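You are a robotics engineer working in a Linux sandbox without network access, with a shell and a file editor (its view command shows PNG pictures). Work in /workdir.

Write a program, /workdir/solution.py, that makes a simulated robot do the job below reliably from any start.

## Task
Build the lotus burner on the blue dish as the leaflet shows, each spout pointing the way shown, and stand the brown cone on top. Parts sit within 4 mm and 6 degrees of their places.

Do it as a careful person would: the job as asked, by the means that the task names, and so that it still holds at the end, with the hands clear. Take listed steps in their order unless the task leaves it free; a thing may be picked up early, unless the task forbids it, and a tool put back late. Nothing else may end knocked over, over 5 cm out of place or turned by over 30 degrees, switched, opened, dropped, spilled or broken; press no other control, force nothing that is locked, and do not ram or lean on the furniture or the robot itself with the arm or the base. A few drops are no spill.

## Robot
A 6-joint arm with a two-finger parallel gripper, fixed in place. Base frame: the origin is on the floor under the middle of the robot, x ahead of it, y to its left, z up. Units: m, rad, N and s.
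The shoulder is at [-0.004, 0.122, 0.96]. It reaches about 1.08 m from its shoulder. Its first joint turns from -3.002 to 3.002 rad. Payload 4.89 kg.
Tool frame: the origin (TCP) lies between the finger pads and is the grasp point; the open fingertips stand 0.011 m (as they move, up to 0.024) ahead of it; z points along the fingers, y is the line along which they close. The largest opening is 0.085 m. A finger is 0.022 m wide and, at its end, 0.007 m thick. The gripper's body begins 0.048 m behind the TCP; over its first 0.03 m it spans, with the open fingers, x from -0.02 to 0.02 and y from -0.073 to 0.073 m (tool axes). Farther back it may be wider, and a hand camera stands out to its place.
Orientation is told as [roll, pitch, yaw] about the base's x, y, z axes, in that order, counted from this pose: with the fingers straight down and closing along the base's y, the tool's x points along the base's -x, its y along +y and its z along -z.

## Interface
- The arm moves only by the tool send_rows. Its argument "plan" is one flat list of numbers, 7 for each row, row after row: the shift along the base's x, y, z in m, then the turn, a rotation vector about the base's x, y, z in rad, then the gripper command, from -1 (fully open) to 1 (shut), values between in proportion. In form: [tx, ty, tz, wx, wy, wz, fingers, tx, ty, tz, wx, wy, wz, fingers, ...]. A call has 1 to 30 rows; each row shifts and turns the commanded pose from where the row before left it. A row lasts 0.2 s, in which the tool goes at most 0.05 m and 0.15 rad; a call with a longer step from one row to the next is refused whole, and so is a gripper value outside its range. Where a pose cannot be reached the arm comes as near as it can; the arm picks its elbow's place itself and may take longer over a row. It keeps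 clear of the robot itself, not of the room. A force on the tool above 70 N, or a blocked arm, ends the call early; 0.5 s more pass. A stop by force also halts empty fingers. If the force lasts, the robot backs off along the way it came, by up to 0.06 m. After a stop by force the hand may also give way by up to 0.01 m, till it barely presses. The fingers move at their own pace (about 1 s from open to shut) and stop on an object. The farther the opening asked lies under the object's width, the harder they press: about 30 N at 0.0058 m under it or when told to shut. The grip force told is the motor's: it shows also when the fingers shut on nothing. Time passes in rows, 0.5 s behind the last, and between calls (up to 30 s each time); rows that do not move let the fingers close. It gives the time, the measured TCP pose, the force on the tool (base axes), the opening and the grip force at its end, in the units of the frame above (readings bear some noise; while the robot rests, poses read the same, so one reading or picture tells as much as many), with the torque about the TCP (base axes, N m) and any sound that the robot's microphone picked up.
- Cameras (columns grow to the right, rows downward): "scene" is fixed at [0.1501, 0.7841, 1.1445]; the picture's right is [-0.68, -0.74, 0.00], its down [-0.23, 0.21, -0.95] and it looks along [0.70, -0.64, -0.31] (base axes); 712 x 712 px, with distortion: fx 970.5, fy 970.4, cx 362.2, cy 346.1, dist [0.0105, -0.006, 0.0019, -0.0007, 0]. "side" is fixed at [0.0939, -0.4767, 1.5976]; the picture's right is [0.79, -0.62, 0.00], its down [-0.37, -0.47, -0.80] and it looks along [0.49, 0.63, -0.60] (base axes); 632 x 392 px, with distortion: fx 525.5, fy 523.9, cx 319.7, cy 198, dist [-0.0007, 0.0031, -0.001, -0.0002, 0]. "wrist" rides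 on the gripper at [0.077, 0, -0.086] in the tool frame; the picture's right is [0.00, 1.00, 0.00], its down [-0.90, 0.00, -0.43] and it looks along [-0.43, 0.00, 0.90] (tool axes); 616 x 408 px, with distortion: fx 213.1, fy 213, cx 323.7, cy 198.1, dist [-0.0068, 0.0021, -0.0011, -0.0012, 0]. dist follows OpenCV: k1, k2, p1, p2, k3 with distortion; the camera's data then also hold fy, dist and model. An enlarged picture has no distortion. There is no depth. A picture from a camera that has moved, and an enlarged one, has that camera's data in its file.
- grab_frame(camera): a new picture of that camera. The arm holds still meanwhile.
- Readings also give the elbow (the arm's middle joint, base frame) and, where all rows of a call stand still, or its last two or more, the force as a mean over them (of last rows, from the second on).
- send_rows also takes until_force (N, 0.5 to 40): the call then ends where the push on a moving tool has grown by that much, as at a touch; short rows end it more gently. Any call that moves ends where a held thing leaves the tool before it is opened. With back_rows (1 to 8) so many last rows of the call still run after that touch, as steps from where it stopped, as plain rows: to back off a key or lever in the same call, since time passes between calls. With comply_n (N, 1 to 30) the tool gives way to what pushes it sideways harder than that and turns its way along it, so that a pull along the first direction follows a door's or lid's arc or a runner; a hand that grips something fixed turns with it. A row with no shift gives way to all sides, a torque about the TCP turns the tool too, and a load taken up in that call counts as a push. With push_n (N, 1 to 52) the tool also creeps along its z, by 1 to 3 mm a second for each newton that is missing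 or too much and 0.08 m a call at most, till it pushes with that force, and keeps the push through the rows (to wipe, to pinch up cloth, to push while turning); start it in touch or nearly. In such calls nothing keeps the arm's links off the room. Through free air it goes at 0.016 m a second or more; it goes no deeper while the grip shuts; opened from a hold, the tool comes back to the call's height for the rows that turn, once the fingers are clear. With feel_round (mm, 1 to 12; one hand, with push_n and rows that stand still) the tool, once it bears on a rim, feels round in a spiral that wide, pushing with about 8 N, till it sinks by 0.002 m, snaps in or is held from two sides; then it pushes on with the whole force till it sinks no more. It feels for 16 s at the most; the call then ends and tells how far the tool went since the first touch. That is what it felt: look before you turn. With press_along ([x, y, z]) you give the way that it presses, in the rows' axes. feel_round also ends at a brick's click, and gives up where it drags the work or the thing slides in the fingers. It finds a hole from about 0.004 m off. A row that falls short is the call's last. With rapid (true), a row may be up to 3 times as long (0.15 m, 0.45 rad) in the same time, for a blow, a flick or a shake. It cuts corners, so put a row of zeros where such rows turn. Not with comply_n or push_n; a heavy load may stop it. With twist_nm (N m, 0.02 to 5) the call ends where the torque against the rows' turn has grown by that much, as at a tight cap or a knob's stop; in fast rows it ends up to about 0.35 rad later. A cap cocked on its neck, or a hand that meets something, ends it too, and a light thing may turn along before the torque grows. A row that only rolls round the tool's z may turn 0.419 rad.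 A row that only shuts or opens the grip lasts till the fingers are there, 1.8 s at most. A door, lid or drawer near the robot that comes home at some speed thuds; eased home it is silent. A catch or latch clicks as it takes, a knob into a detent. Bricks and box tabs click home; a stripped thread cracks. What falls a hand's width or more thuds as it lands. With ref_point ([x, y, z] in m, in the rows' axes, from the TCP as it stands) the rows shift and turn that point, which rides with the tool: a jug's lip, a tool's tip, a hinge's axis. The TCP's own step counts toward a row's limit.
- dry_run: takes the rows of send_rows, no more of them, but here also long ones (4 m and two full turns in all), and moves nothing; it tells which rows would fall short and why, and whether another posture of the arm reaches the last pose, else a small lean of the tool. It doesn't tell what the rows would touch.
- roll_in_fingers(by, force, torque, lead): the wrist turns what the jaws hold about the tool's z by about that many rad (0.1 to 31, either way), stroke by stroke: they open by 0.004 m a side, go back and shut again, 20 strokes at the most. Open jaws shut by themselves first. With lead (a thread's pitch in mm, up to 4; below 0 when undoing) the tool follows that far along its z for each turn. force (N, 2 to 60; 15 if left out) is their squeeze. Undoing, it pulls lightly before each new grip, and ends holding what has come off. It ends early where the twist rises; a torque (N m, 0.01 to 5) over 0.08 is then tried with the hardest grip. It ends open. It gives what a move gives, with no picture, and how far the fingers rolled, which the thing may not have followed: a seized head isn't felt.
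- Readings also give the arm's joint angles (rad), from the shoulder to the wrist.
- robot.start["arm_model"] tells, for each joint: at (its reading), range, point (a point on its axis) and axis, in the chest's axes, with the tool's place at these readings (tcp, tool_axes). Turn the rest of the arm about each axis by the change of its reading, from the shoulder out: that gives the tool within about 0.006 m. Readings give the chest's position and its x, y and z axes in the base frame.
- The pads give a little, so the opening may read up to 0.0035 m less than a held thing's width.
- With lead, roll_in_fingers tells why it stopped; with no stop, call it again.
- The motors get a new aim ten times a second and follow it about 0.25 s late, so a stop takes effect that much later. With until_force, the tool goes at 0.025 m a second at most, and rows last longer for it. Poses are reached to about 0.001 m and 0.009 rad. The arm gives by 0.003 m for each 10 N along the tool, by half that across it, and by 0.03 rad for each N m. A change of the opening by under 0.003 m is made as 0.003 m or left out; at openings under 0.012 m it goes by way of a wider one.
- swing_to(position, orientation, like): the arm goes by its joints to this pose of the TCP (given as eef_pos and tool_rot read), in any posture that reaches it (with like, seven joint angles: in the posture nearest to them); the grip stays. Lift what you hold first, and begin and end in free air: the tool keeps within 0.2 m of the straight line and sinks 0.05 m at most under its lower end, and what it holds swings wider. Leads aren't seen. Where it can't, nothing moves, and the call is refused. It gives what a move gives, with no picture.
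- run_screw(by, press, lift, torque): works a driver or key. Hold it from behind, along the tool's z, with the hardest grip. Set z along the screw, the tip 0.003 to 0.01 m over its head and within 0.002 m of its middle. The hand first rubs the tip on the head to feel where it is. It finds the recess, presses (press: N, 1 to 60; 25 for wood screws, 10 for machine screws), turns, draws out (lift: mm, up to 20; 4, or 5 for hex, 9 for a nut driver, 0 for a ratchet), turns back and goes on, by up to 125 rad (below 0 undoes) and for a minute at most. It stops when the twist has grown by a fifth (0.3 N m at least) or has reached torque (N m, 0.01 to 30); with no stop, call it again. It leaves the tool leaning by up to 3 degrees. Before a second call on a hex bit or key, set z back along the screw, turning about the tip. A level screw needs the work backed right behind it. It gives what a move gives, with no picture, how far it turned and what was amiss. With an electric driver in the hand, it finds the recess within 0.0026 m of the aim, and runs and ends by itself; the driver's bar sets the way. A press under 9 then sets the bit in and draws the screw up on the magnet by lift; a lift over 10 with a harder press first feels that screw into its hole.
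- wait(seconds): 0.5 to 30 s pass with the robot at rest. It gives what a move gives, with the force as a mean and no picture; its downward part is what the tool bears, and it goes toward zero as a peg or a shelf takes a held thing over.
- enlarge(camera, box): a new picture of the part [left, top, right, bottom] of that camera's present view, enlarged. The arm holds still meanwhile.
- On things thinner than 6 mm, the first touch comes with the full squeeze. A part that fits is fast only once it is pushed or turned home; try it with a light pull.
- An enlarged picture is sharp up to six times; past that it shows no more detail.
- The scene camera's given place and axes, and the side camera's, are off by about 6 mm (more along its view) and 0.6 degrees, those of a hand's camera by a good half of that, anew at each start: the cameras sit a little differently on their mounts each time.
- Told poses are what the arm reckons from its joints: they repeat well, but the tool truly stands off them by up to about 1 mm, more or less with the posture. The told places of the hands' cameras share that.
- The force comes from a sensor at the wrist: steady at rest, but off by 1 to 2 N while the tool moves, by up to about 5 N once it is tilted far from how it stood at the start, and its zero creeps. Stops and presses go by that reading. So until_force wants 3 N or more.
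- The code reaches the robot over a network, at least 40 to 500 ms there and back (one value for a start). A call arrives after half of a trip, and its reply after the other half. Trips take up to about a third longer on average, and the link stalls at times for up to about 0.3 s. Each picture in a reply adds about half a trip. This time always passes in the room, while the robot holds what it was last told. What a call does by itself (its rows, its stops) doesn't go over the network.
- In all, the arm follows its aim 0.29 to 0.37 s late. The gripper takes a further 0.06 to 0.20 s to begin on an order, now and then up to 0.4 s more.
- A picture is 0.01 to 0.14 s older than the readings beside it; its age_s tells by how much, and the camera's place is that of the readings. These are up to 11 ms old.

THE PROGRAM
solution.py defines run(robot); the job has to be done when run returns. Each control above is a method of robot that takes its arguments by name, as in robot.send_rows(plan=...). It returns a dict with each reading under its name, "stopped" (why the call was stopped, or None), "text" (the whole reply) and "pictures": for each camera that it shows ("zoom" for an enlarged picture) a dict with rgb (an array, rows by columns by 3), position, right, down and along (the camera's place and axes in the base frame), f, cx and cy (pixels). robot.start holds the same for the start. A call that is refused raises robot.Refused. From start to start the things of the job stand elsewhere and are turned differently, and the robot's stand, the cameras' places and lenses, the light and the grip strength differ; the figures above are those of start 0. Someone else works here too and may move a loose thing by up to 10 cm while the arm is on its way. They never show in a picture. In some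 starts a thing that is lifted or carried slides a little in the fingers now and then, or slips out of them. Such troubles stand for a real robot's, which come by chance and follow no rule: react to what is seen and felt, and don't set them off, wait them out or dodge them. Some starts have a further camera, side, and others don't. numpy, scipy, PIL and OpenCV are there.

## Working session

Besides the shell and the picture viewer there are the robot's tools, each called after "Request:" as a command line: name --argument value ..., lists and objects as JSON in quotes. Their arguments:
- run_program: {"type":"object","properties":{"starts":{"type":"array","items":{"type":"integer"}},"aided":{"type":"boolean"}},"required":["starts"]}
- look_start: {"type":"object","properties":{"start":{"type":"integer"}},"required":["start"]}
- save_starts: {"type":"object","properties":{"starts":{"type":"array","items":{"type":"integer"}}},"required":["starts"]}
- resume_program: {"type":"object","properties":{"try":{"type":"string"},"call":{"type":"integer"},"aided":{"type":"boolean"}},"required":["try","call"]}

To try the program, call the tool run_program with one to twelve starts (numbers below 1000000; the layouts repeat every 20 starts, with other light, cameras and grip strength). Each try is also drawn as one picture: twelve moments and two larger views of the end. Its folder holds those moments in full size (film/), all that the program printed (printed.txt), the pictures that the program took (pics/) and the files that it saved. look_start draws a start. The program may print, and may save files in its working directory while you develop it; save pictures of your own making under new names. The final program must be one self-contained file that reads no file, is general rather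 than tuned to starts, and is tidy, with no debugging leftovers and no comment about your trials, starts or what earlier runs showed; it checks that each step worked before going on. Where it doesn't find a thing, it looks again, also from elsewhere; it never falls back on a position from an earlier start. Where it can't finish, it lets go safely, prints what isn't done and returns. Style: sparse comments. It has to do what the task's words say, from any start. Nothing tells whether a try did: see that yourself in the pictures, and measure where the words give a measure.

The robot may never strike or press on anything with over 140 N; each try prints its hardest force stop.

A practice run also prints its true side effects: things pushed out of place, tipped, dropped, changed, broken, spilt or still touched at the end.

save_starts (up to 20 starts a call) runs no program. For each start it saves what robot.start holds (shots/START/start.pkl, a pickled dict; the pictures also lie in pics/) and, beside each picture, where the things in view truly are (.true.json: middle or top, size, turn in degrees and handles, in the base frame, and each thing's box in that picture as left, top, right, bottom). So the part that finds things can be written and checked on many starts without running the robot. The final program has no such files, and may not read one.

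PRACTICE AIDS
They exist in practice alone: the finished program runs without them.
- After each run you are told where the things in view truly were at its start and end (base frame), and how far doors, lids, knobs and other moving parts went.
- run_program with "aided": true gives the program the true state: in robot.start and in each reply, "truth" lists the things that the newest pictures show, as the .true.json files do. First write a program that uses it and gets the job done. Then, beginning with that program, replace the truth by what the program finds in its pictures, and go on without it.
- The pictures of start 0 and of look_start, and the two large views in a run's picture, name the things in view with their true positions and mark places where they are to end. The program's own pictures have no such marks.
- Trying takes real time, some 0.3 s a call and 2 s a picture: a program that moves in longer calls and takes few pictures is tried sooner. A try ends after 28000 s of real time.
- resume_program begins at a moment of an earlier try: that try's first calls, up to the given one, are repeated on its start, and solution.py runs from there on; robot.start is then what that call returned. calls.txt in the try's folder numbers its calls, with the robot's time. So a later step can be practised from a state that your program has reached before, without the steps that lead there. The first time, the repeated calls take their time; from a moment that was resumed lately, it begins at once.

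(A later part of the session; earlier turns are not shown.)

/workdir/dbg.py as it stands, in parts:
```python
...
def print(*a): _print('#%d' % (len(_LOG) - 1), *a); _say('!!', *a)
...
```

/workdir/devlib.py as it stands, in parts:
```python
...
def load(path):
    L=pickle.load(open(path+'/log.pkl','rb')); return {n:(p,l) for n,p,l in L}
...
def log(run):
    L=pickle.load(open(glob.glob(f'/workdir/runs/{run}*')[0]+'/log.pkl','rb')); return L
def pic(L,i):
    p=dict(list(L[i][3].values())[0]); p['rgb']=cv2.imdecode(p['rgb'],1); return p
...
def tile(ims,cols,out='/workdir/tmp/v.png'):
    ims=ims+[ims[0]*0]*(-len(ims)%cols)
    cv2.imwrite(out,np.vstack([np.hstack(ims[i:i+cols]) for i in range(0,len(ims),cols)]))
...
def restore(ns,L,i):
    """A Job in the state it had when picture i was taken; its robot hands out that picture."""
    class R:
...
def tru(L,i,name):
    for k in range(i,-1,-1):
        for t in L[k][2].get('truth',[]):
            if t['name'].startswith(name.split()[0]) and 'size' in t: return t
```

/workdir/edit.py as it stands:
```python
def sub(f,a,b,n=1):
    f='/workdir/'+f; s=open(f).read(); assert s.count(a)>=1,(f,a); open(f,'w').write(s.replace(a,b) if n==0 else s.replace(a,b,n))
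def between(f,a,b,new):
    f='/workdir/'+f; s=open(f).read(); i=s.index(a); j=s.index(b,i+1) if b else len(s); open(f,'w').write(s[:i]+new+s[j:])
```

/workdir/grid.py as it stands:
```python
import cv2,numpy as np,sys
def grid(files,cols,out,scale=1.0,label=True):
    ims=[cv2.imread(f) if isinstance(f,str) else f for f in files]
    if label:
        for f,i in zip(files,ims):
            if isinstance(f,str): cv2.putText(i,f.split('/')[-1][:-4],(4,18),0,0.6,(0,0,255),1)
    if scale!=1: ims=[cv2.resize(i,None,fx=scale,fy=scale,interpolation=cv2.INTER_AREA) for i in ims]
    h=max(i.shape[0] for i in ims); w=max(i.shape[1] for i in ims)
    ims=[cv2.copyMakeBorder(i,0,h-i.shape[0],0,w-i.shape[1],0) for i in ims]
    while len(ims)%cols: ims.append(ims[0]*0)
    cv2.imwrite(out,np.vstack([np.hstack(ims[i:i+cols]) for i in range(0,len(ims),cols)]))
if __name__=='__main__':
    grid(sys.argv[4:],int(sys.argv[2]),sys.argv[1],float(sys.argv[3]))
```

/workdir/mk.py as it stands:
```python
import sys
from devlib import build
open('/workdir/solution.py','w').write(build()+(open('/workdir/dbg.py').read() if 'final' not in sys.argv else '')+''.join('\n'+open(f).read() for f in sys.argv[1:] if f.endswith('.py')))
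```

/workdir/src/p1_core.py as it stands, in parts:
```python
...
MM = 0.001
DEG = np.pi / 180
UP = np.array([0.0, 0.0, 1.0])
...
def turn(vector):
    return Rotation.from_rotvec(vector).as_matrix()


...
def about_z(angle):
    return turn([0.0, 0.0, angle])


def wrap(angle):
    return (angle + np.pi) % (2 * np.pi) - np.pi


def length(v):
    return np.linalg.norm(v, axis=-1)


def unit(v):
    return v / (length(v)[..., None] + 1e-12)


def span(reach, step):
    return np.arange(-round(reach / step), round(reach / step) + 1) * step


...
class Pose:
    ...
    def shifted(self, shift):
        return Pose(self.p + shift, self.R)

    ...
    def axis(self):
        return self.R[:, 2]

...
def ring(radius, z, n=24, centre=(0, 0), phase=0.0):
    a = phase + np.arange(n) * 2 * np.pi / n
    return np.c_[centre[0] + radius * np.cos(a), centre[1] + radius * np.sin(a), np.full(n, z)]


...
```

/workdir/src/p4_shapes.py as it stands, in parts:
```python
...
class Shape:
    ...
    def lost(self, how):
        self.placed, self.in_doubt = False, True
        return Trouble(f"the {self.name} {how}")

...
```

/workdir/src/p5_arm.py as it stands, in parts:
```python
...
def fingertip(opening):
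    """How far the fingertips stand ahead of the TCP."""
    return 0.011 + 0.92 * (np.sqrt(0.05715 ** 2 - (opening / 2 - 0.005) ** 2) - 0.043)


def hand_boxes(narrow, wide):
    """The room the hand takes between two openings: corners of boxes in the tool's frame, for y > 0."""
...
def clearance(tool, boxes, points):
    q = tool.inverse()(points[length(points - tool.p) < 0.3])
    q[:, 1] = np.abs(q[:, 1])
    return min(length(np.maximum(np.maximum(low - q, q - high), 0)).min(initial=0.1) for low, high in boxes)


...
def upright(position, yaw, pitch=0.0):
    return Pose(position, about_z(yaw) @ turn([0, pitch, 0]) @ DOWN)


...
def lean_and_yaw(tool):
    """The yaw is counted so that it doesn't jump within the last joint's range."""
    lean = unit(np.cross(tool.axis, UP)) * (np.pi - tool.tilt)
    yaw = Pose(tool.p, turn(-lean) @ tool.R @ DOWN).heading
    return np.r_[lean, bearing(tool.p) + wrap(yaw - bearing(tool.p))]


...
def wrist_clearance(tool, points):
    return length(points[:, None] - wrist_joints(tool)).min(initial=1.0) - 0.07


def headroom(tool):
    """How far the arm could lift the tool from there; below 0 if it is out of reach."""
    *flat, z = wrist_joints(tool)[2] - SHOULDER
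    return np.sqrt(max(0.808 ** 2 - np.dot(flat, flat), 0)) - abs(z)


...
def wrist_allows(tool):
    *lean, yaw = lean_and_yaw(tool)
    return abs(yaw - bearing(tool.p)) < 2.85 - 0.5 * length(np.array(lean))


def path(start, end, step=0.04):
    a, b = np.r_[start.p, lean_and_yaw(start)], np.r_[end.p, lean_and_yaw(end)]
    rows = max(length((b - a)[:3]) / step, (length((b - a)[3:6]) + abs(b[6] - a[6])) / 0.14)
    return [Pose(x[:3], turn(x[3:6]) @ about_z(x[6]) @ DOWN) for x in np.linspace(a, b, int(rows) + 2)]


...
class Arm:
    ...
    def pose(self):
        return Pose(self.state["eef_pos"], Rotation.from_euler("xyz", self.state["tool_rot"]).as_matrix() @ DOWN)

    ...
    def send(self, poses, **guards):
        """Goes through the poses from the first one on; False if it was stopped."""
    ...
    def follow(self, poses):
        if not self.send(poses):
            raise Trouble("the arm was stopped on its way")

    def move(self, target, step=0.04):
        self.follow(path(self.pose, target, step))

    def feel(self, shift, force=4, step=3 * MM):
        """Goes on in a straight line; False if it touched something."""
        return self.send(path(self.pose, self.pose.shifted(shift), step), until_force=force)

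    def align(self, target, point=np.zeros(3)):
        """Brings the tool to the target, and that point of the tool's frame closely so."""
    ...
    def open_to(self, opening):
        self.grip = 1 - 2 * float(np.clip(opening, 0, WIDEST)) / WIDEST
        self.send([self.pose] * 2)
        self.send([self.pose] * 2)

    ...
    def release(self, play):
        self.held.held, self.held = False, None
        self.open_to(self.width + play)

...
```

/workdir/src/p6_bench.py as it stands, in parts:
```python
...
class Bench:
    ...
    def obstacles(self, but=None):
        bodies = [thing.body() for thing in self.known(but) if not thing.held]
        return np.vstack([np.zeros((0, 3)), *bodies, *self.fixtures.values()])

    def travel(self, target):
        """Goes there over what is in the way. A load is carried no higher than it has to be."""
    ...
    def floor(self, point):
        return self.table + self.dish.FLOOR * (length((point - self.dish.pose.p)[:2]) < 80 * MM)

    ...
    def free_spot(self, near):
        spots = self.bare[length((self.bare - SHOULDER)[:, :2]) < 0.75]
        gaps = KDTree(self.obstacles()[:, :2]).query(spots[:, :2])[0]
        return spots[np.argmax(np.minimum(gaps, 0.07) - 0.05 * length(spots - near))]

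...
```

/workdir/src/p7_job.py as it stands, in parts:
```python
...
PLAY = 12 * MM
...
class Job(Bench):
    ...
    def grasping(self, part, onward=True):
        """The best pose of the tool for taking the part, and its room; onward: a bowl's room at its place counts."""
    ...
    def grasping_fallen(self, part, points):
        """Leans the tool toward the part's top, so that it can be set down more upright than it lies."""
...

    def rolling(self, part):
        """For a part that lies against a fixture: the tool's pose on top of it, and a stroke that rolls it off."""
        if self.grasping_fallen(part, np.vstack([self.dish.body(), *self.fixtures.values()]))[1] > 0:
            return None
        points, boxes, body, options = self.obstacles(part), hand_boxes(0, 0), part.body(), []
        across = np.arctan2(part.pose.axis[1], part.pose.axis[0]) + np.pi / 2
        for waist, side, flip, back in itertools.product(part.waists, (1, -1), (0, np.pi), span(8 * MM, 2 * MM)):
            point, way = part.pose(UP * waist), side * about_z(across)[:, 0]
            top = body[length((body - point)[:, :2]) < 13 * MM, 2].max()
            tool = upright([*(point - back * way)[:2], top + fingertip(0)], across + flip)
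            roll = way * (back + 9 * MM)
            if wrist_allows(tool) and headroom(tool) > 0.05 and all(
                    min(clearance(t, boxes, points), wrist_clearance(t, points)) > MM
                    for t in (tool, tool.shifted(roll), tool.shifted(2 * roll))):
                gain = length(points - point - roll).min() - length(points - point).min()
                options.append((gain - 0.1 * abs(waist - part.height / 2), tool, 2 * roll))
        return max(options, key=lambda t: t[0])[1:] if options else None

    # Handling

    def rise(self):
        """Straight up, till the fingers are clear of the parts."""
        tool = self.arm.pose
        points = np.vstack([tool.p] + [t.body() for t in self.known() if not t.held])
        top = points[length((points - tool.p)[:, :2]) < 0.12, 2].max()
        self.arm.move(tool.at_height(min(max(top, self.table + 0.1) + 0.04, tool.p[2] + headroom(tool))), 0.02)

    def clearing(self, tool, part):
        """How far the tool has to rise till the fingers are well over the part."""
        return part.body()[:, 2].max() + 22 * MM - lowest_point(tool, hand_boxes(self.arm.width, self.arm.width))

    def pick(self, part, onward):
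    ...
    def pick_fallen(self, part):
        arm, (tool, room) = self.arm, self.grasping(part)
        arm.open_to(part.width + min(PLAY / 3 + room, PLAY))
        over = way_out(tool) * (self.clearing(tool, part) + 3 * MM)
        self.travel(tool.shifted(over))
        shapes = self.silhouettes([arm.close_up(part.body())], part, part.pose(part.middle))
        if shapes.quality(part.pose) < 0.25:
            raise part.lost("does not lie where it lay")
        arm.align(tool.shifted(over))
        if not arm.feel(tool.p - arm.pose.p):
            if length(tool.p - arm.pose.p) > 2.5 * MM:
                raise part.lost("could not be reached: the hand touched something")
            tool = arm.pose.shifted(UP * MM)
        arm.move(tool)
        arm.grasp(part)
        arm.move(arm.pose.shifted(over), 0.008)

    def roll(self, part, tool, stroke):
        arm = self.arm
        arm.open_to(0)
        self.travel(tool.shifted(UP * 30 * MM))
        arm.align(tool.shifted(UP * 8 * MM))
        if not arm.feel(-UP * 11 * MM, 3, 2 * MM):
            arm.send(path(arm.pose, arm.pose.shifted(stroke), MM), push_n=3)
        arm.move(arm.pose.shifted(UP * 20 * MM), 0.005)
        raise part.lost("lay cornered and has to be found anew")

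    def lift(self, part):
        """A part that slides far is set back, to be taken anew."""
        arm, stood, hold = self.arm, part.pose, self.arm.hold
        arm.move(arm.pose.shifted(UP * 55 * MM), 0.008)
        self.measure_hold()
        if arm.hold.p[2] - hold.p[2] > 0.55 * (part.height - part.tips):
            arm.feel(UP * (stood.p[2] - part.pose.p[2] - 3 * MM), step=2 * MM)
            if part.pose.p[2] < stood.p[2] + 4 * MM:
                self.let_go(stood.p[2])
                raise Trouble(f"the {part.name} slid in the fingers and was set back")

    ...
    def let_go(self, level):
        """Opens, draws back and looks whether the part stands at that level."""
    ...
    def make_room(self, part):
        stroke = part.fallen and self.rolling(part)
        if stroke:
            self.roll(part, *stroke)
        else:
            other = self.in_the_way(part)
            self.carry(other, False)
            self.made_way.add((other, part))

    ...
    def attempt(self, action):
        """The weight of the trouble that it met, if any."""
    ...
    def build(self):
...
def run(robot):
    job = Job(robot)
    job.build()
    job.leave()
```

```bash
cd /workdir && python3 - <<'E'
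from edit import *
between('src/p7_job.py','    def rolling(self, part):','    # Handling','''    def rolls(self, part):
        """Strokes of the shut fingers over a lying stem: where they start, their way and the stem's."""
        top, across = part.body()[:, 2].max(), np.arctan2(part.pose.axis[1], part.pose.axis[0]) + np.pi / 2
        for waist, side, flip, back in itertools.product(part.waists, (1, -1), (0, np.pi), span(8 * MM, 2 * MM)):
            way = side * about_z(across)[:, 0]
            start, shift = part.pose(UP * waist) - back * way, (back + 9 * MM) * way
            yield upright(start + UP * (part.radius + fingertip(0)), across + flip), 2 * shift, shift

    def shoves(self, part):
        """The same for pushing a part from the side, which it may only half follow."""
        body, middle = part.body(), part.pose(part.middle)
        for heading, side in itertools.product(span(np.pi, 15 * DEG)[1:], range(4)):
            way = about_z(heading)[:, 0]
            tool = upright([*middle[:2], body[:, 2].min() + 6 * MM + fingertip(0)], heading + side * np.pi / 2)
            while clearance(tool.shifted(-3 * MM * UP), hand_boxes(0, 0), body) < 3 * MM:
                tool = tool.shifted(-2 * MM * way)
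            yield tool, 35 * MM * way, 15 * MM * way

    def nudging(self, part):
        """For a part that lies against a fixture: a pose of the shut fingers, and a stroke that moves it off."""
        if self.grasping_fallen(part, np.vstack([self.dish.body(), *self.fixtures.values()]))[1] > 0:
            return None
        points, boxes, middle, options = self.obstacles(part), hand_boxes(0, 0), part.pose(part.middle), []
        for tool, stroke, shift in [*self.shoves(part), *(self.rolls(part) if isinstance(part, Stem) else [])]:
            gain = length(points - middle - shift).min() - length(points - middle).min()
            way = (tool.shifted(k * stroke) for k in (0, 0.3, 0.6, 1))
            if gain > MM and wrist_allows(tool) and headroom(tool) > 0.05 and all(
                    min(clearance(t, boxes, points), wrist_clearance(t, points)) > MM for t in way):
                options.append((gain - 0.1 * length((tool.p - middle)[:2]), tool, stroke))
        return max(options, key=lambda t: t[0])[1:] if options else None

''')
sub('src/p7_job.py',"top, across = part.body()[:, 2].max(), np.arctan2","across = np.arctan2")
between('src/p7_job.py','        arm.move(arm.pose.shifted(over), 0.008)','    def lift(self','''        arm.move(arm.pose.shifted(over), 0.008)
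        if arm.width < arm.gripped - 1.5 * MM:
            arm.feel(-over, step=2 * MM)
            self.let_go(part.pose.p[2])
            raise part.lost("slid in the fingers and was set back")

    def nudge(self, part, tool, stroke):
        arm = self.arm
        arm.open_to(0)
        over = UP * self.clearing(tool, part)
        self.travel(tool.shifted(over))
        arm.align(tool.shifted(0.7 * over))
        if arm.feel(tool.p - 3 * MM * UP - arm.pose.p, 3, 2 * MM):
            arm.feel(stroke, 3, 2 * MM)
        else:
            arm.send(path(arm.pose, arm.pose.shifted(stroke), MM), push_n=3)
        arm.move(arm.pose.shifted(over), 0.005)
        raise part.lost("lay cornered and has to be found anew")

''')
sub('src/p7_job.py','part.fallen and self.rolling(part)','part.fallen and self.nudging(part)')
sub('src/p7_job.py','self.roll(part, *stroke)','self.nudge(part, *stroke)')
E
cat > t_c.py <<'E'
from devlib import *
import time
exec(build())
L=log('020_start163')
j=restore(globals(),L,468); c=j.parts[-1]
c.pose=Pose(*pickle.load(open('/tmp/cone163.pkl','rb')))
t=time.time(); r=j.nudging(c); print(r[0].p*1000,lean_and_yaw(r[0]),r[1]*1000,time.time()-t)
c.pose=c.pose.shifted(r[1]*0.85); print(j.grasping(c))
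# coverage: cones lying round the dish / rack / leaflet / in the dish
rng=np.random.default_rng(0); pts=j.obstacles(c); tree=KDTree(pts); n=0; res={}
while n<40:
    a=rng.uniform(0,7); R=about_z(a)@turn([0,100*DEG,0])
    p=j.dish.pose.p+np.r_[rng.uniform(-0.15,0.13),rng.uniform(-0.15,0.22),0]
    q=Pose(p,R); q=q.shifted(UP*(j.floor(q(c.middle))-q(c.solid)[:,2].min()))
    d=tree.query(q(c.solid))[0].min()
    if not 2.2*MM<d<4*MM: continue
    n+=1; c.pose=q; k=0; inside=length((q(c.middle)-j.dish.pose.p)[:2])<0.08
    while j.grasping(c)[1]<=0 and k<4:
        r=j.nudging(c)
        if not r: k=-1 if j.grasping_fallen(c, np.vstack([j.dish.body(), *j.fixtures.values()]))[1] <= 0 else -2; break
        c.pose=c.pose.shifted(r[1]*0.7); k+=1
    print(((q(c.middle)-j.dish.pose.p)*1000).round(),round(a/DEG),inside,k,flush=True)
E
timeout 550 python3 t_c.py
```

```text
[676.1  268.91 770.52] [ 0.   -0.    0.    0.26] [-33.81  -9.06  -0.  ] 0.7664699554443359
(<__main__.Pose object at 0x7f73aed85d90>, np.float64(0.0031098125907602176))
[132. 196.   9.] 60 False -1
[  98. -116.    9.] 299 False -2
[96. 78.  9.] 76 False -1
[ 96. -69.   9.] 311 False -2
[-43. 204.   9.] 34 False 1
[-108.   11.    9.] 149 False 0
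[ -3. 106.   9.] 131 False 0
[ -6. 131.   9.] 191 False -1
[139.  50.   9.] 18 False -1
[137. 109.   9.] 38 False -1
[129.  90.   9.] 277 False -1
[-56. 124.   9.] 123 False 0
[-14. 107.   9.] 127 False 0
[-113.  124.    9.] 400 False 0
[-30. -47.  18.] 364 True -2
[-11. -30.  18.] 341 True -1
[ 88. 117.   9.] 59 False 0
[83. 83.  9.] 2 False 0
[-99. -36.   9.] 201 False 0
[86. 72.  9.] 32 False 0
[140. -99.   9.] 31 False -1
[-113.  198.    9.] 287 False 0
[140.  63.   9.] 13 False -1
[ 42. 192.   9.] 31 False 0
[82. 53.  9.] 118 False -1
[135.  -8.   9.] 362 False -1
[ 86. 111.   9.] 399 False 0
[-105.   -8.    9.] 224 False 0
[-47. -30.  18.] 219 True 0
[-54.  16.  18.] 155 True 0
[64.  7. 18.] 89 True -1
[-36.  19.  18.] 334 True -2
[128. 174.   9.] 282 False -1
[ 86. -40.   9.] 71 False -1
[64. 84.  9.] 221 False 0
[102. -57.   9.] 84 False -1
[-56.   0.  18.] 309 True -2
[ 18. 127.   9.] 278 False 0
[-47.  15.  18.] 202 True -2
[ -9. -59.  18.] 357 True -2
```

```bash
cd /workdir && cat > x5.py <<'E'
# test: tips the cone over again and again and lets the program stand it up
def _build(s):
    s.attempt(s.survey); cone = s.parts[-1]; arm = s.arm
    rng = np.random.default_rng(int(s.table * 1e7))
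    for k in range(3):
        def drop():
            s.rise(); s.pick(cone, False); s.lift(cone)
            spot = s.free_spot(s.dish.pose.p + np.r_[rng.uniform(-0.12, 0.0), rng.uniform(-0.2, 0.2), 0])
            a = rng.uniform(-1.5, 1.5)
            if k == 1:
                pts = KDTree(np.vstack([p.body() for p in s.parts[:-1]] + list(s.fixtures.values()))[:, :2])
                c = s.dish.pose.p + ring(0.112, 0, 24); spot = c[pts.query(c[:, :2])[0].argmax()]
                d = s.dish.pose.p - spot; a = wrap(np.arctan2(d[1], d[0]) + rng.choice([-1, 1]) * 1.0)
            sg = 1 if abs(a) < 1.6 else -1
            tool = upright(np.zeros(3), a if sg > 0 else wrap(a + np.pi), sg * 0.85)
            tool = tool.shifted(spot + UP * 0.04 - (tool * arm.hold)(cone.middle))
            s.travel(tool); arm.release(PLAY); s.robot.wait(seconds=1.0); cone.lost(''); print('== dropped', k)
        if s.attempt(drop): s.attempt(s.back_off)
        for _ in range(12):
            if cone.pose is not None and not (cone.in_doubt or cone.fallen or cone.held): break
            if s.attempt(s.step): s.attempt(s.back_off)
        else: return print('GAVE UP')
Job.build = _build
E
python3 mk.py x5.py
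```

```text
(no output)
```

Request:
run_program --starts '[149,151,154,150]' --aided true

```text
start 149: the program ran to its end; ended at 491 s after 288 calls; force stops 0; side effects: none; picture: runs/021_start149/film.png
truly, at the start (base frame, m): short brass stem middle [0.656, 0.39, 0.763], turned -163.0 degrees; green leaf bowl middle [0.67, 0.184, 0.755], turned 99.0 degrees; medium brass stem middle [0.781, 0.42, 0.781], turned 90.0 degrees; yellow leaf bowl middle [0.698, 0.09, 0.755], turned -172.0 degrees; long brass stem middle [0.826, 0.42, 0.799], turned 90.0 degrees; pink leaf bowl middle [0.792, 0.085, 0.755], turned -169.0 degrees; brown smoke-fall cone middle [0.661, 0.428, 0.761], turned 2.0 degrees; blue pond dish middle [0.816, 0.255, 0.754], turned -90.0 degrees; sampler box lid flap middle [0.791, -0.118, 0.741], turned to 0.0 degrees (shut 90.0, open 0.0); sampler box left lid wing middle [0.69, -0.216, 0.741], turned to 0.0 degrees (shut 90.0, open 0.0)
truly, at the end (base frame, m): short brass stem middle [0.656, 0.39, 0.763], turned -163.0 degrees; green leaf bowl middle [0.67, 0.184, 0.755], turned 99.0 degrees; medium brass stem middle [0.781, 0.42, 0.781], turned 90.0 degrees; yellow leaf bowl middle [0.698, 0.09, 0.755], turned -172.0 degrees; long brass stem middle [0.826, 0.42, 0.799], turned 90.0 degrees; pink leaf bowl middle [0.792, 0.085, 0.755], turned -169.0 degrees; brown smoke-fall cone middle [0.66, 0.309, 0.749], turned 39.0 degrees
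truly, parts that move: sampler box lid flap turns from 90 (shut) to 0 (open) degrees: 0 at the start, 0 to 0 on the way, 0 at the end; sampler box left lid wing turns from 90 (shut) to 0 (open) degrees: 0 at the start, 0 to 0 on the way, 0 at the end; sampler box lid turns from 90 (shut) to 0 (open) degrees: 0 at the start, 0 to 0 on the way, 0 at the end; sampler box right lid wing turns from 90 (shut) to 0 (open) degrees: 0 at the start, 0 to 0 on the way, 0 at the end; sampler box back wall turns from 90 (shut) to 0 (open) degrees: -0 at the start, -0 to -0 on the way, -0 at the end; sampler box left back ear turns from 90 (shut) to 0 (open) degrees: 0 at the start, 0 to 0 on the way, 0 at the end; sampler box right back ear turns from 90 (shut) to 0 (open) degrees: 0 at the start, 0 to 0 on the way, 0 at the end; sampler box left side turns from 90 (shut) to 0 (open) degrees: 0 at the start, 0 to 0 on the way, 0 at the end
#41 == dropped 0
#72 found brown cone 98 true 100 q 0.96 [ 0.7 -0.1  0. 
#87 lifted brown cone tilt 98 true 100 vs truth [-0.1  0.3  0.1]  waist 22
#95 before letting go brown cone tilt 100 true 100 vs truth [-0.4  0.6 -0.4] 
#98 parked brown cone 100 true 100
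#125 found brown cone 73 true 100 q 0.83 [-17.  189.5  40.1
#138 the brown cone was not gripped properly
#168 found brown cone 66 true 100 q 0.83 [ -7.1 189.6  43. 
#173 the brown cone does not lie where it lay
#202 found brown cone 68 true 100 q 0.81 [ -5.9 190.6  43.2
#207 the brown cone does not lie where it lay
#235 found brown cone 79 true 100 q 0.83 [-15.6 189.9  35. 
#248 the brown cone was not gripped properly
#278 found brown cone 75 true 100 q 0.81 [ -8.9 189.3  45. 
#283 the brown cone does not lie where it lay
#284 GAVE UP
#288 Not done: short stem, medium stem, long stem, green bowl, yellow bowl, pink bowl, brown cone
#288 TRUE sho 204.7, med 205.4, lon 150.2, gre 153.0/-63, yel 212.7/42, pin 221.0/-73, bro 240.7 tilt 100
#288 cpu 71 calls 289

start 151: the program ran to its end; ended at 464 s after 269 calls; force stops 0; side effects: none; picture: runs/021_start151/film.png
truly, at the start (base frame, m): short brass stem middle [0.582, 0.134, 0.763], turned -53.0 degrees; green leaf bowl middle [0.648, 0.037, 0.755], turned 62.0 degrees; medium brass stem middle [0.69, 0.352, 0.781], turned 90.0 degrees; yellow leaf bowl middle [0.712, -0.075, 0.755], turned -84.0 degrees; long brass stem middle [0.735, 0.352, 0.799], turned 90.0 degrees; pink leaf bowl middle [0.609, 0.313, 0.755], turned -172.0 degrees; brown smoke-fall cone middle [0.561, 0.186, 0.761], turned -150.0 degrees; sampler box lid flap middle [0.703, -0.186, 0.741], turned to 0.0 degrees (shut 90.0, open 0.0); blue pond dish middle [0.726, 0.187, 0.754], turned -90.0 degrees; sampler box left lid wing middle [0.602, -0.285, 0.741], turned to 0.0 degrees (shut 90.0, open 0.0); sampler box lid middle [0.703, -0.288, 0.741], turned to 0.0 degrees (shut 90.0, open 0.0)
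truly, at the end (base frame, m): short brass stem middle [0.582, 0.134, 0.763], turned -53.0 degrees; green leaf bowl middle [0.648, 0.037, 0.755], turned 62.0 degrees; medium brass stem middle [0.69, 0.352, 0.781], turned 90.0 degrees; yellow leaf bowl middle [0.712, -0.075, 0.755], turned -84.0 degrees; long brass stem middle [0.735, 0.352, 0.799], turned 90.0 degrees; pink leaf bowl middle [0.609, 0.313, 0.755], turned -172.0 degrees; brown smoke-fall cone middle [0.755, 0.014, 0.749], turned 22.0 degrees
truly, parts that move: sampler box lid flap turns from 90 (shut) to 0 (open) degrees: 0 at the start, 0 to 0 on the way, 0 at the end; sampler box left lid wing turns from 90 (shut) to 0 (open) degrees: 0 at the start, 0 to 0 on the way, 0 at the end; sampler box lid turns from 90 (shut) to 0 (open) degrees: 0 at the start, 0 to 0 on the way, 0 at the end; sampler box right lid wing turns from 90 (shut) to 0 (open) degrees: 0 at the start, 0 to 0 on the way, 0 at the end; sampler box back wall turns from 90 (shut) to 0 (open) degrees: -0 at the start, -0 to -0 on the way, -0 at the end; sampler box left back ear turns from 90 (shut) to 0 (open) degrees: 0 at the start, 0 to 0 on the way, 0 at the end; sampler box right back ear turns from 90 (shut) to 0 (open) degrees: 0 at the start, 0 to 0 on the way, 0 at the end; sampler box left side turns from 90 (shut) to 0 (open) degrees: 0 at the start, 0 to 0 on the way, 0 at the end
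#40 == dropped 0
#71 found brown cone 39 true 100 q 0.49 [-149.7  440.9   35.4
#77 the brown cone does not lie where it lay
#109 found brown cone 123 true 100 q 0.51 [-149.1  444.6   21.2
#114 the brown cone does not lie where it lay
#146 found brown cone 37 true 100 q 0.51 [-154.7  436.9   39.9
#152 the brown cone does not lie where it lay
#184 found brown cone 122 true 100 q 0.54 [-143.9  443.5   20.4
#189 the brown cone does not lie where it lay
#221 found brown cone 124 true 100 q 0.6 [-151.   446.6   14.9
#227 the brown cone does not lie where it lay
#259 found brown cone 38 true 100 q 0.47 [-156.7  439.9   37.7
#265 the brown cone does not lie where it lay
#266 GAVE UP
#269 Not done: short stem, medium stem, long stem, green bowl, yellow bowl, pink bowl, brown cone
#269 TRUE sho 143.0, med 205.7, lon 150.4, gre 165.6/-100, yel 250.5/130, pin 220.4/-76, bro 237.9 tilt 100
#269 cpu 75 calls 270

start 154: the program ran to its end; ended at 387 s after 225 calls; force stops 0; side effects: none; picture: runs/021_start154/film.png
truly, at the start (base frame, m): short brass stem middle [0.493, 0.459, 0.763], turned 155.0 degrees; green leaf bowl middle [0.525, -0.004, 0.755], turned -26.0 degrees; medium brass stem middle [0.605, 0.433, 0.781], turned 95.0 degrees; yellow leaf bowl middle [0.795, 0.005, 0.755], turned -36.0 degrees; long brass stem middle [0.65, 0.437, 0.799], turned 95.0 degrees; pink leaf bowl middle [0.615, 0.118, 0.755], turned 120.0 degrees; brown smoke-fall cone middle [0.531, 0.17, 0.761], turned 166.0 degrees; sampler box lid flap middle [0.662, -0.102, 0.741], turned to 0.0 degrees (shut 90.0, open 0.0); sampler box left lid wing middle [0.57, -0.209, 0.741], turned to 0.0 degrees (shut 90.0, open 0.0); sampler box lid middle [0.671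, -0.203, 0.741], turned to 0.0 degrees (shut 90.0, open 0.0); sampler box right lid wing middle [0.772, -0.191, 0.741], turned to 0.0 degrees (shut 90.0, open 0.0); blue pond dish middle [0.655, 0.272, 0.754], turned -85.0 degrees; sampler box left back ear middle [0.57, -0.319, 0.741], turned to 0.0 degrees (shut 90.0, open 0.0); sampler box back wall middle [0.681, -0.308, 0.741], turned to -0.0 degrees (shut 90.0, open 0.0)
truly, at the end (base frame, m): short brass stem middle [0.493, 0.459, 0.763], turned 155.0 degrees; green leaf bowl middle [0.525, -0.004, 0.755], turned -26.0 degrees; medium brass stem middle [0.605, 0.433, 0.781], turned 95.0 degrees; yellow leaf bowl middle [0.795, 0.005, 0.755], turned -36.0 degrees; long brass stem middle [0.65, 0.437, 0.799], turned 95.0 degrees; pink leaf bowl middle [0.615, 0.118, 0.755], turned 120.0 degrees; brown smoke-fall cone middle [0.495, 0.356, 0.761], turned 173.0 degrees; blue pond dish middle [0.655, 0.272, 0.754], turned -85.0 degrees
truly, parts that move: sampler box lid flap turns from 90 (shut) to 0 (open) degrees: 0 at the start, 0 to 0 on the way, 0 at the end; sampler box left lid wing turns from 90 (shut) to 0 (open) degrees: 0 at the start, 0 to 0 on the way, 0 at the end; sampler box lid turns from 90 (shut) to 0 (open) degrees: 0 at the start, 0 to 0 on the way, 0 at the end; sampler box right lid wing turns from 90 (shut) to 0 (open) degrees: 0 at the start, 0 to 0 on the way, 0 at the end; sampler box left back ear turns from 90 (shut) to 0 (open) degrees: 0 at the start, 0 to 0 on the way, 0 at the end; sampler box back wall turns from 90 (shut) to 0 (open) degrees: -0 at the start, -0 to -0 on the way, -0 at the end; sampler box right back ear turns from 90 (shut) to 0 (open) degrees: 0 at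 the start, 0 to 0 on the way, 0 at the end; sampler box left side turns from 90 (shut) to 0 (open) degrees: 0 at the start, 0 to 0 on the way, 0 at the end
#39 == dropped 0
#58 found brown cone 0 true 0 q 0.92 [-0.3  0.2  0.3
#76 == dropped 1
#95 found brown cone 0 true 0 q 0.92 [-0.2  0.7  0.3
#115 == dropped 2
#146 found brown cone 99 true 100 q 0.87 [1.  1.1 0.1
#158 lifted brown cone tilt 99 true 99 vs truth [ 0.7 -0.   0.6]  waist 18
#163 before letting go brown cone tilt 100 true 99 vs truth [ 0.8 -0.4  0.5] 
#166 parked brown cone 100 true 100
#197 found brown cone 97 true 100 q 0.89 [-0.1 -0.1  0.3
#209 lifted brown cone tilt 97 true 99 vs truth [-0.4 -0.3  0.9]  waist 18
#217 before letting go brown cone tilt 0 true 0 vs truth [-0.7  1.2  0.5] 
#222 parked brown cone 0 true 0
#225 Not done: short stem, medium stem, long stem, green bowl, yellow bowl, pink bowl, brown cone
#225 TRUE sho 245.2, med 205.4, lon 150.1, gre 298.4/167, yel 278.7/173, pin 214.9/-149, bro 241.4
#225 cpu 45 calls 226

start 150: the program ran to its end; ended at 782 s after 406 calls; force stops 0; side effects: none; picture: runs/021_start150/film.png
truly, at the start (base frame, m): short brass stem middle [0.604, 0.214, 0.763], turned 78.0 degrees; green leaf bowl middle [0.826, 0.068, 0.755], turned 11.0 degrees; medium brass stem middle [0.718, 0.479, 0.781], turned 95.0 degrees; yellow leaf bowl middle [0.697, 0.115, 0.755], turned -61.0 degrees; long brass stem middle [0.762, 0.483, 0.799], turned 95.0 degrees; pink leaf bowl middle [0.833, 0.153, 0.755], turned -120.0 degrees; brown smoke-fall cone middle [0.658, 0.272, 0.761], turned -168.0 degrees; blue pond dish middle [0.768, 0.318, 0.754], turned -85.0 degrees
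truly, at the end (base frame, m): short brass stem middle [0.604, 0.214, 0.763], turned 78.0 degrees; green leaf bowl middle [0.826, 0.068, 0.755], turned 11.0 degrees; medium brass stem middle [0.718, 0.479, 0.781], turned 95.0 degrees; yellow leaf bowl middle [0.697, 0.115, 0.755], turned -61.0 degrees; long brass stem middle [0.762, 0.483, 0.799], turned 95.0 degrees; pink leaf bowl middle [0.833, 0.153, 0.755], turned -120.0 degrees; brown smoke-fall cone middle [0.608, 0.3, 0.761], turned -158.0 degrees; blue pond dish middle [0.768, 0.318, 0.754], turned -85.0 degrees
truly, parts that move: sampler box lid flap turns from 90 (shut) to 0 (open) degrees: 0 at the start, 0 to 0 on the way, 0 at the end; sampler box left lid wing turns from 90 (shut) to 0 (open) degrees: 0 at the start, 0 to 0 on the way, 0 at the end; sampler box lid turns from 90 (shut) to 0 (open) degrees: 0 at the start, 0 to 0 on the way, 0 at the end; sampler box right lid wing turns from 90 (shut) to 0 (open) degrees: 0 at the start, 0 to 0 on the way, 0 at the end; sampler box left back ear turns from 90 (shut) to 0 (open) degrees: 0 at the start, 0 to 0 on the way, 0 at the end; sampler box back wall turns from 90 (shut) to 0 (open) degrees: -0 at the start, -0 to -0 on the way, -0 at the end; sampler box right back ear turns from 90 (shut) to 0 (open) degrees: 0 at the start, 0 to 0 on the way, 0 at the end; sampler box left side turns from 90 (shut) to 0 (open) degrees: 0 at the start, 0 to 0 on the way, 0 at the end
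#34 hold brown cone False [0. 0. 0.] [0. 0. 0.]
#38 == dropped 0
#69 found brown cone 94 true 100 q 0.7 [1.1 1.4 1.4
#81 the brown cone has shifted in the fingers
#90 before letting go brown cone tilt 0 true 5 vs truth [0.6 7.7 8.8] 
#95 parked brown cone 0 true 0
#109 hold brown cone False [0. 0. 0.] [0. 0. 0.]
#113 == dropped 1
#144 found brown cone 98 true 100 q 0.76 [1.2 2.2 0.2
#157 lifted brown cone tilt 98 true 99 vs truth [-1.   1.4  1.6]  waist 20
#165 before letting go brown cone tilt 100 true 100 vs truth [0.1 1.5 0.6] 
#168 parked brown cone 100 true 100
#187 found brown cone 107 true 100 q 0.8 [0.9 0.8 0.8
#201 before letting go brown cone tilt 106 true 100 vs truth [-0.7 -7.2  2.8] 
#204 the brown cone slid in the fingers and was set back
#224 found brown cone 104 true 100 q 0.79 [0.8 0.8 0.3
#236 the brown cone was not gripped properly
#258 found brown cone 99 true 99 q 0.81 [1.2 1.1 0.9
#270 lifted brown cone tilt 99 true 99 vs truth [0.2 2.1 1. ]  waist 33
#278 before letting go brown cone tilt 0 true 1 vs truth [ 0.5  0.1 -1.6] 
#283 parked brown cone 0 true 0
#297 hold brown cone False [0. 0. 0.] [0. 0. 0.]
#301 == dropped 2
#332 found brown cone 100 true 100 q 0.71 [ 1.2  1.7 -0.2
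#346 before letting go brown cone tilt 100 true 100 vs truth [ 4.1 -3.7  2.3] 
#349 the brown cone slid in the fingers and was set back
#381 found brown cone 100 true 100 q 0.72 [ 0.1  2.1 -0.3
#393 lifted brown cone tilt 100 true 100 vs truth [-1.   0.5  0.3]  waist 17
#398 before letting go brown cone tilt 0 true 1 vs truth [ 0.6  0.4 -1. ] 
#403 parked brown cone 0 true 0
#406 Not done: short stem, medium stem, long stem, green bowl, yellow bowl, pink bowl, brown cone
#406 TRUE sho 183.7, med 205.4, lon 150.4, gre 260.5/-156, yel 217.4/148, pin 214.1/-29, bro 235.8
#406 cpu 74 calls 407
```

```bash
cd /workdir; grep -E "search|found" runs/021_start149/detail.txt | head -12;  grep -E "search|found" runs/021_start151/detail.txt | head -8; grep -E "hold|grasp" runs/021_start150/detail.txt | cut -c1-150 | uniq | head -30; python3 -c "
from devlib import *
ims=[]
def add(run,idx):
    L=log(run)
    for i in idx:
        if L[i][3]:
            im=cv2.resize(pic(L,i)['rgb'][:,:,::-1].copy(),(431,288)); cv2.putText(im,run[-3:]+' '+str(i),(4,18),0,0.6,(0,0,255),2); ims.append(im)
add('021_start149',range(103,106)); add('021_start149',range(118,122)); add('021_start151',range(46,49)); add('021_start151',range(68,72)); add('021_start150',[34,109,297,74,75,198,199,200,201,346])
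tile(ims,4)
"
```

```text
#64    search brown cone 7 [670.71 330.72 746.22] 106 0.63
#72    search brown cone 4 [670.26 330.02 747.86] 98 0.96
#72 !! found brown cone 98 true 100 q 0.96 [ 0.7 -0.1  0. 
#121    search brown cone 7 [661.67 307.82 745.16] 124 0.38
#121    search brown cone 5 [649.33 497.56 783.77] 68 0.92
#125    search brown cone 7 [643.92 498.68 788.79] 73 0.83
#125 !! found brown cone 73 true 100 q 0.83 [-17.  189.5  40.1
#164    search brown cone 6 [739.41 416.71 751.61] 14 -0.11
#164    search brown cone 7 [661.92 308.23 745.98] 113 0.42
#164    search brown cone 5 [649.29 497.99 787.93] 66 0.93
#168    search brown cone 7 [651.97 498.64 791.63] 66 0.83
#168 !! found brown cone 66 true 100 q 0.83 [ -7.1 189.6  43. 
#63    search brown cone 10 [755.85  12.99 746.93] 106 0.58
#63    search brown cone 2 [856.66 407.03 790.97] 145 0.59
#63    search brown cone 5 [627.35 327.75 753.59] 117 0.49
#63    search brown cone 5 [566.76 437.13 768.23] 73 0.98
#71    search brown cone 4 [605.26 454.26 783.64] 39 0.49
#71 !! found brown cone 39 true 100 q 0.49 [-149.7  440.9   35.4
#101    search brown cone 10 [755.35  12.97 746.79] 108 0.56
#101    search brown cone 5 [621.88 323.17 762.95] 79 0.42
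#22 grasp brown cone ('yaw', 51, 'lean', 0, 'in part', 0) room 11.8
#34 !! hold brown cone False [0. 0. 0.] [0. 0. 0.]
#34   hold False 0.61 0.55 foot [0. 0. 0.] rot [0. 0. 0.] w 0.018 vs truth [1.1 1.1 0.2] 
#70 grasp brown cone ('yaw', -18, 'lean', 49, 'in part', 45) room 8.6
#98 grasp brown cone ('yaw', 2, 'lean', 0, 'in part', 0) room 12.0
#109 !! hold brown cone False [0. 0. 0.] [0. 0. 0.]
#109   hold False 0.67 0.58 foot [0. 0. 0.] rot [0. 0. 0.] w 0.018 vs truth [1.2 0.  0.5] 
#145 grasp brown cone ('yaw', -69, 'lean', 48, 'in part', 145) room 3.9
#188 grasp brown cone ('yaw', 87, 'lean', 47, 'in part', 60) room 6.9
#225 grasp brown cone ('yaw', 85, 'lean', 49, 'in part', 55) room 5.4
#259 grasp brown cone ('yaw', 93, 'lean', 49, 'in part', 50) room 5.0
#286 grasp brown cone ('yaw', 0, 'lean', 0, 'in part', 0) room 12.0
#297 !! hold brown cone False [0. 0. 0.] [0. 0. 0.]
#297   hold False 0.67 0.61 foot [0. 0. 0.] rot [0. 0. 0.] w 0.0175 vs truth [ 0.7 -0.3  0.5] 
#333 grasp brown cone ('yaw', 141, 'lean', 50, 'in part', 50) room 5.1
#382 grasp brown cone ('yaw', -40, 'lean', 50, 'in part', 50) room 5.3
```

View /workdir/tmp/v.png

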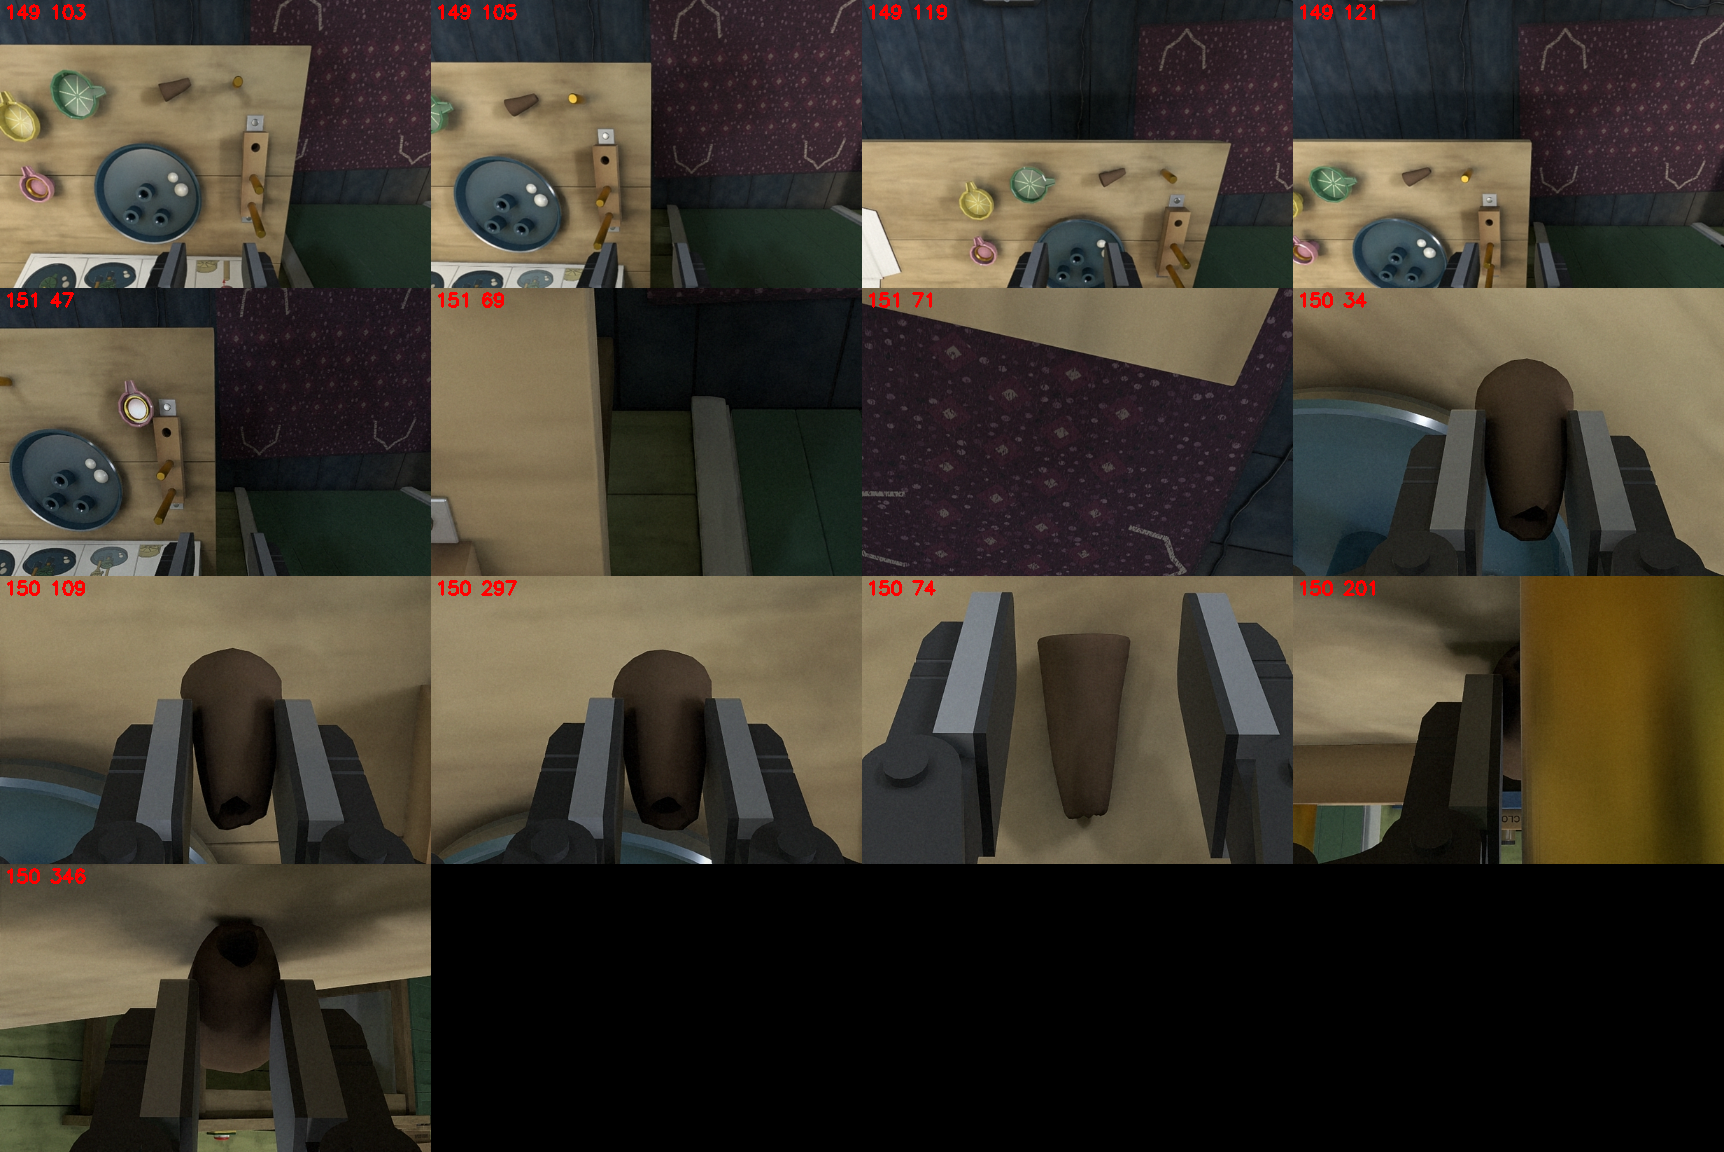

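```bash
cd /workdir && cat > t_c.py <<'E'
from devlib import *
exec(build())
for run in ('020_start163','021_start149','021_start154','021_start150'):
    L=log(run)
    for i,l in enumerate(L):
        if l[3] and 'snap' in l[2] and 'pick_fallen' in l[2]['snap']['by'] and not l[2]['snap']['things']['brown cone'][1]:
            j=restore(globals(),L,i); c=j.parts[-1]; t=tru(L,i,'brown')
            ks=[k for k in range(i,min(i+12,len(L))) if 'plan' in L[k][1] and L[k][1]['plan'][-1]==1]
            if not ks or length(c.pose(UP*0.021)-t['centre'])>0.02: continue
            k=ks[0]; j.arm.state=L[k-1][2]; tool=j.arm.pose; w0=j.arm.width
            h=unit(c.pose.axis*[1,1,0]); ax=h*np.sin(100*DEG)+UP*np.cos(100*DEG)
            mid=np.r_[t['centre'][:2],0.7485]
            # corner in tool frame
            sx=-np.sign(tool.R[2,0]); corner=tool([sx*0.011,0,0.024])
            s=(corner-mid)@ax; d=corner-mid-s*ax
            print(run[-3:],i,'table',round(j.table*1000,1),'lean',round(180-tool.tilt/DEG),'cam under' if sx>0 else 'cam over ','roll',round(tool.R[2,1],2),'corner z',round(corner[2]*1000-740,1),'s',round(s*1000+21,1),'below axis',round(-d[2]*1000,1),'lat',round(d@tool.R[:,1]*1000,1),'yawerr',round(np.degrees(np.arcsin(ax@tool.R[:,1])),1),'w',w0,[L[m][2].get('width') for m in range(k,k+4)],'dz',round((L[k+1][2]['eef_pos'][2]-tool.p[2])*1000,1),'dF',np.array(L[k+1][2]['contact_force'])-L[k-1][2]['contact_force'])
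E
python3 t_c.py; for d in runs/017* runs/018* runs/019* runs/020*; do awk '/sight brown cone True/{f=1} /PLACED/{f=0} f&&/  hold /{printf "%s/%s ",$4,$5} END{print ""}' $d/detail.txt; done
```

```text
163 345 table 740.7 lean 50 cam under roll 0.01 corner z 3.1 s 23.3 below axis 5.0 lat -0.8 yawerr 0.0 w 0.03 [0.0163, 0.0163, 0.0137, None] dz 1.5 dF [-1.1 -0.7  3.3]
149 78 table 740.3 lean 1 cam over  roll -0.0 corner z 3.5 s 12.5 below axis 6.5 lat 0.2 yawerr 0.1 w 0.0304 [0.02, 0.02, 0.02, None] dz 0.1 dF [-0.3  0.   0.7]
154 151 table 740.3 lean 2 cam under roll -0.0 corner z 4.5 s 9.2 below axis 6.1 lat 1.4 yawerr 0.3 w 0.0304 [0.0212, 0.0212, 0.0212, None] dz -0.6 dF [-0.2 -0.2  0.5]
154 202 table 740.3 lean 47 cam over  roll -0.0 corner z 1.4 s 23.0 below axis 6.8 lat -0.6 yawerr 0.4 w 0.03 [0.0188, 0.0188, 0.0188, None] dz 0.0 dF [0.2 0.  0. ]
150 74 table 740.4 lean 49 cam over  roll 0.0 corner z 1.1 s 19.6 below axis 7.7 lat 1.6 yawerr 0.0 w 0.0295 [0.0187, 0.0187, 0.0144, 0.0144] dz 0.8 dF [ 0.5 -0.1  2.4]
150 150 table 740.4 lean 48 cam under roll 0.21 corner z 6.1 s 16.9 below axis 3.1 lat 2.0 yawerr -0.1 w 0.0257 [0.0199, 0.0199, 0.0199, None] dz 0.3 dF [0.5 0.2 0.7]
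150 192 table 740.4 lean 47 cam under roll 0.01 corner z 1.5 s 30.0 below axis 5.4 lat -0.6 yawerr 0.2 w 0.0283 [0.0137, 0.0137, 0.0108, 0.0108] dz 1.2 dF [-0.3 -0.9  2.9]
150 229 table 740.4 lean 48 cam under roll -0.0 corner z 2.0 s 37.3 below axis 3.6 lat -0.6 yawerr 0.0 w 0.0269 [0.0115, 0.0115, 0.0235, 0.0235] dz 0.8 dF [0.  0.9 2. ]
150 263 table 740.4 lean 48 cam under roll -0.0 corner z 1.2 s 37.1 below axis 4.5 lat -1.1 yawerr 0.1 w 0.0269 [0.0132, 0.0132, 0.0132, None] dz 0.1 dF [0.2 0.  0.1]
150 337 table 740.4 lean 50 cam under roll -0.0 corner z 3.1 s 23.1 below axis 5.0 lat -2.0 yawerr 0.4 w 0.0264 [0.0168, 0.0168, 0.0139, 0.0139] dz 0.8 dF [0.1 0.  2.7]
150 386 table 740.4 lean 50 cam over  roll -0.01 corner z 1.0 s 20.8 below axis 7.6 lat 1.6 yawerr 0.2 w 0.0259 [0.0197, 0.0197, 0.0197, None] dz 0.0 dF [0.2 0.2 0.1]
0.97/0.76 0.96/0.67 0.97/0.53 0.96/0.67 
0.97/0.68 0.98/0.64 0.94/0.58 0.96/0.66 
0.98/0.76 0.99/0.76 0.97/0.82 0.94/0.76 
0.98/0.62 0.92/0.67 0.93/0.61 0.97/0.63 
0.97/0.7 0.92/0.7 0.96/0.81 0.98/0.84 
0.98/0.83 0.99/0.8 0.99/0.83 0.97/0.8 
1.0/0.76 1.0/0.87 0.99/0.93 0.97/0.87 
0.98/0.8 1.0/0.83 0.99/0.8 0.97/0.82 
0.98/0.54 0.97/0.51 0.97/0.52 0.94/0.71 
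0.96/0.55 0.94/0.65 0.92/0.6 0.92/0.59 
0.94/0.59 0.96/0.61 0.96/0.71 0.94/0.69 0.94/0.65 0.96/0.65 0.89/0.72 
0.97/0.8 1.0/0.78 0.99/0.84 0.96/0.78 
0.96/0.73 0.97/0.73 0.97/0.77 0.95/0.77 
0.97/0.67 0.99/0.68 0.99/0.71 0.95/0.67 
0.98/0.77 1.0/0.76 0.98/0.84 0.94/0.79 
0.97/0.55 0.97/0.57 0.98/0.56 0.95/0.57 
0.96/0.69 0.95/0.64 0.95/0.73 0.89/0.73 
0.99/0.75 0.98/0.76 0.97/0.62 0.93/0.67 
0.95/0.55 0.94/0.52 0.96/0.64 0.97/0.68 
0.98/0.85 0.95/0.87 0.96/0.8 0.97/0.83 
0.98/0.73 1.0/0.72 0.99/0.69 0.95/0.67 
0.99/0.7 0.99/0.78 1.0/0.81 0.96/0.76 
0.98/0.73 0.96/0.66 0.95/0.64 0.94/0.7 
0.96/0.72 0.96/0.74 0.95/0.66 0.95/0.73 
1.0/0.66 1.0/0.72 0.98/0.71 0.99/0.8 
0.96/0.58 0.94/0.62 0.94/0.57 0.95/0.55 
0.96/0.73 0.95/0.71 0.98/0.74 0.98/0.76 
0.98/0.76 0.95/0.86 0.96/0.88 0.97/0.84 
```

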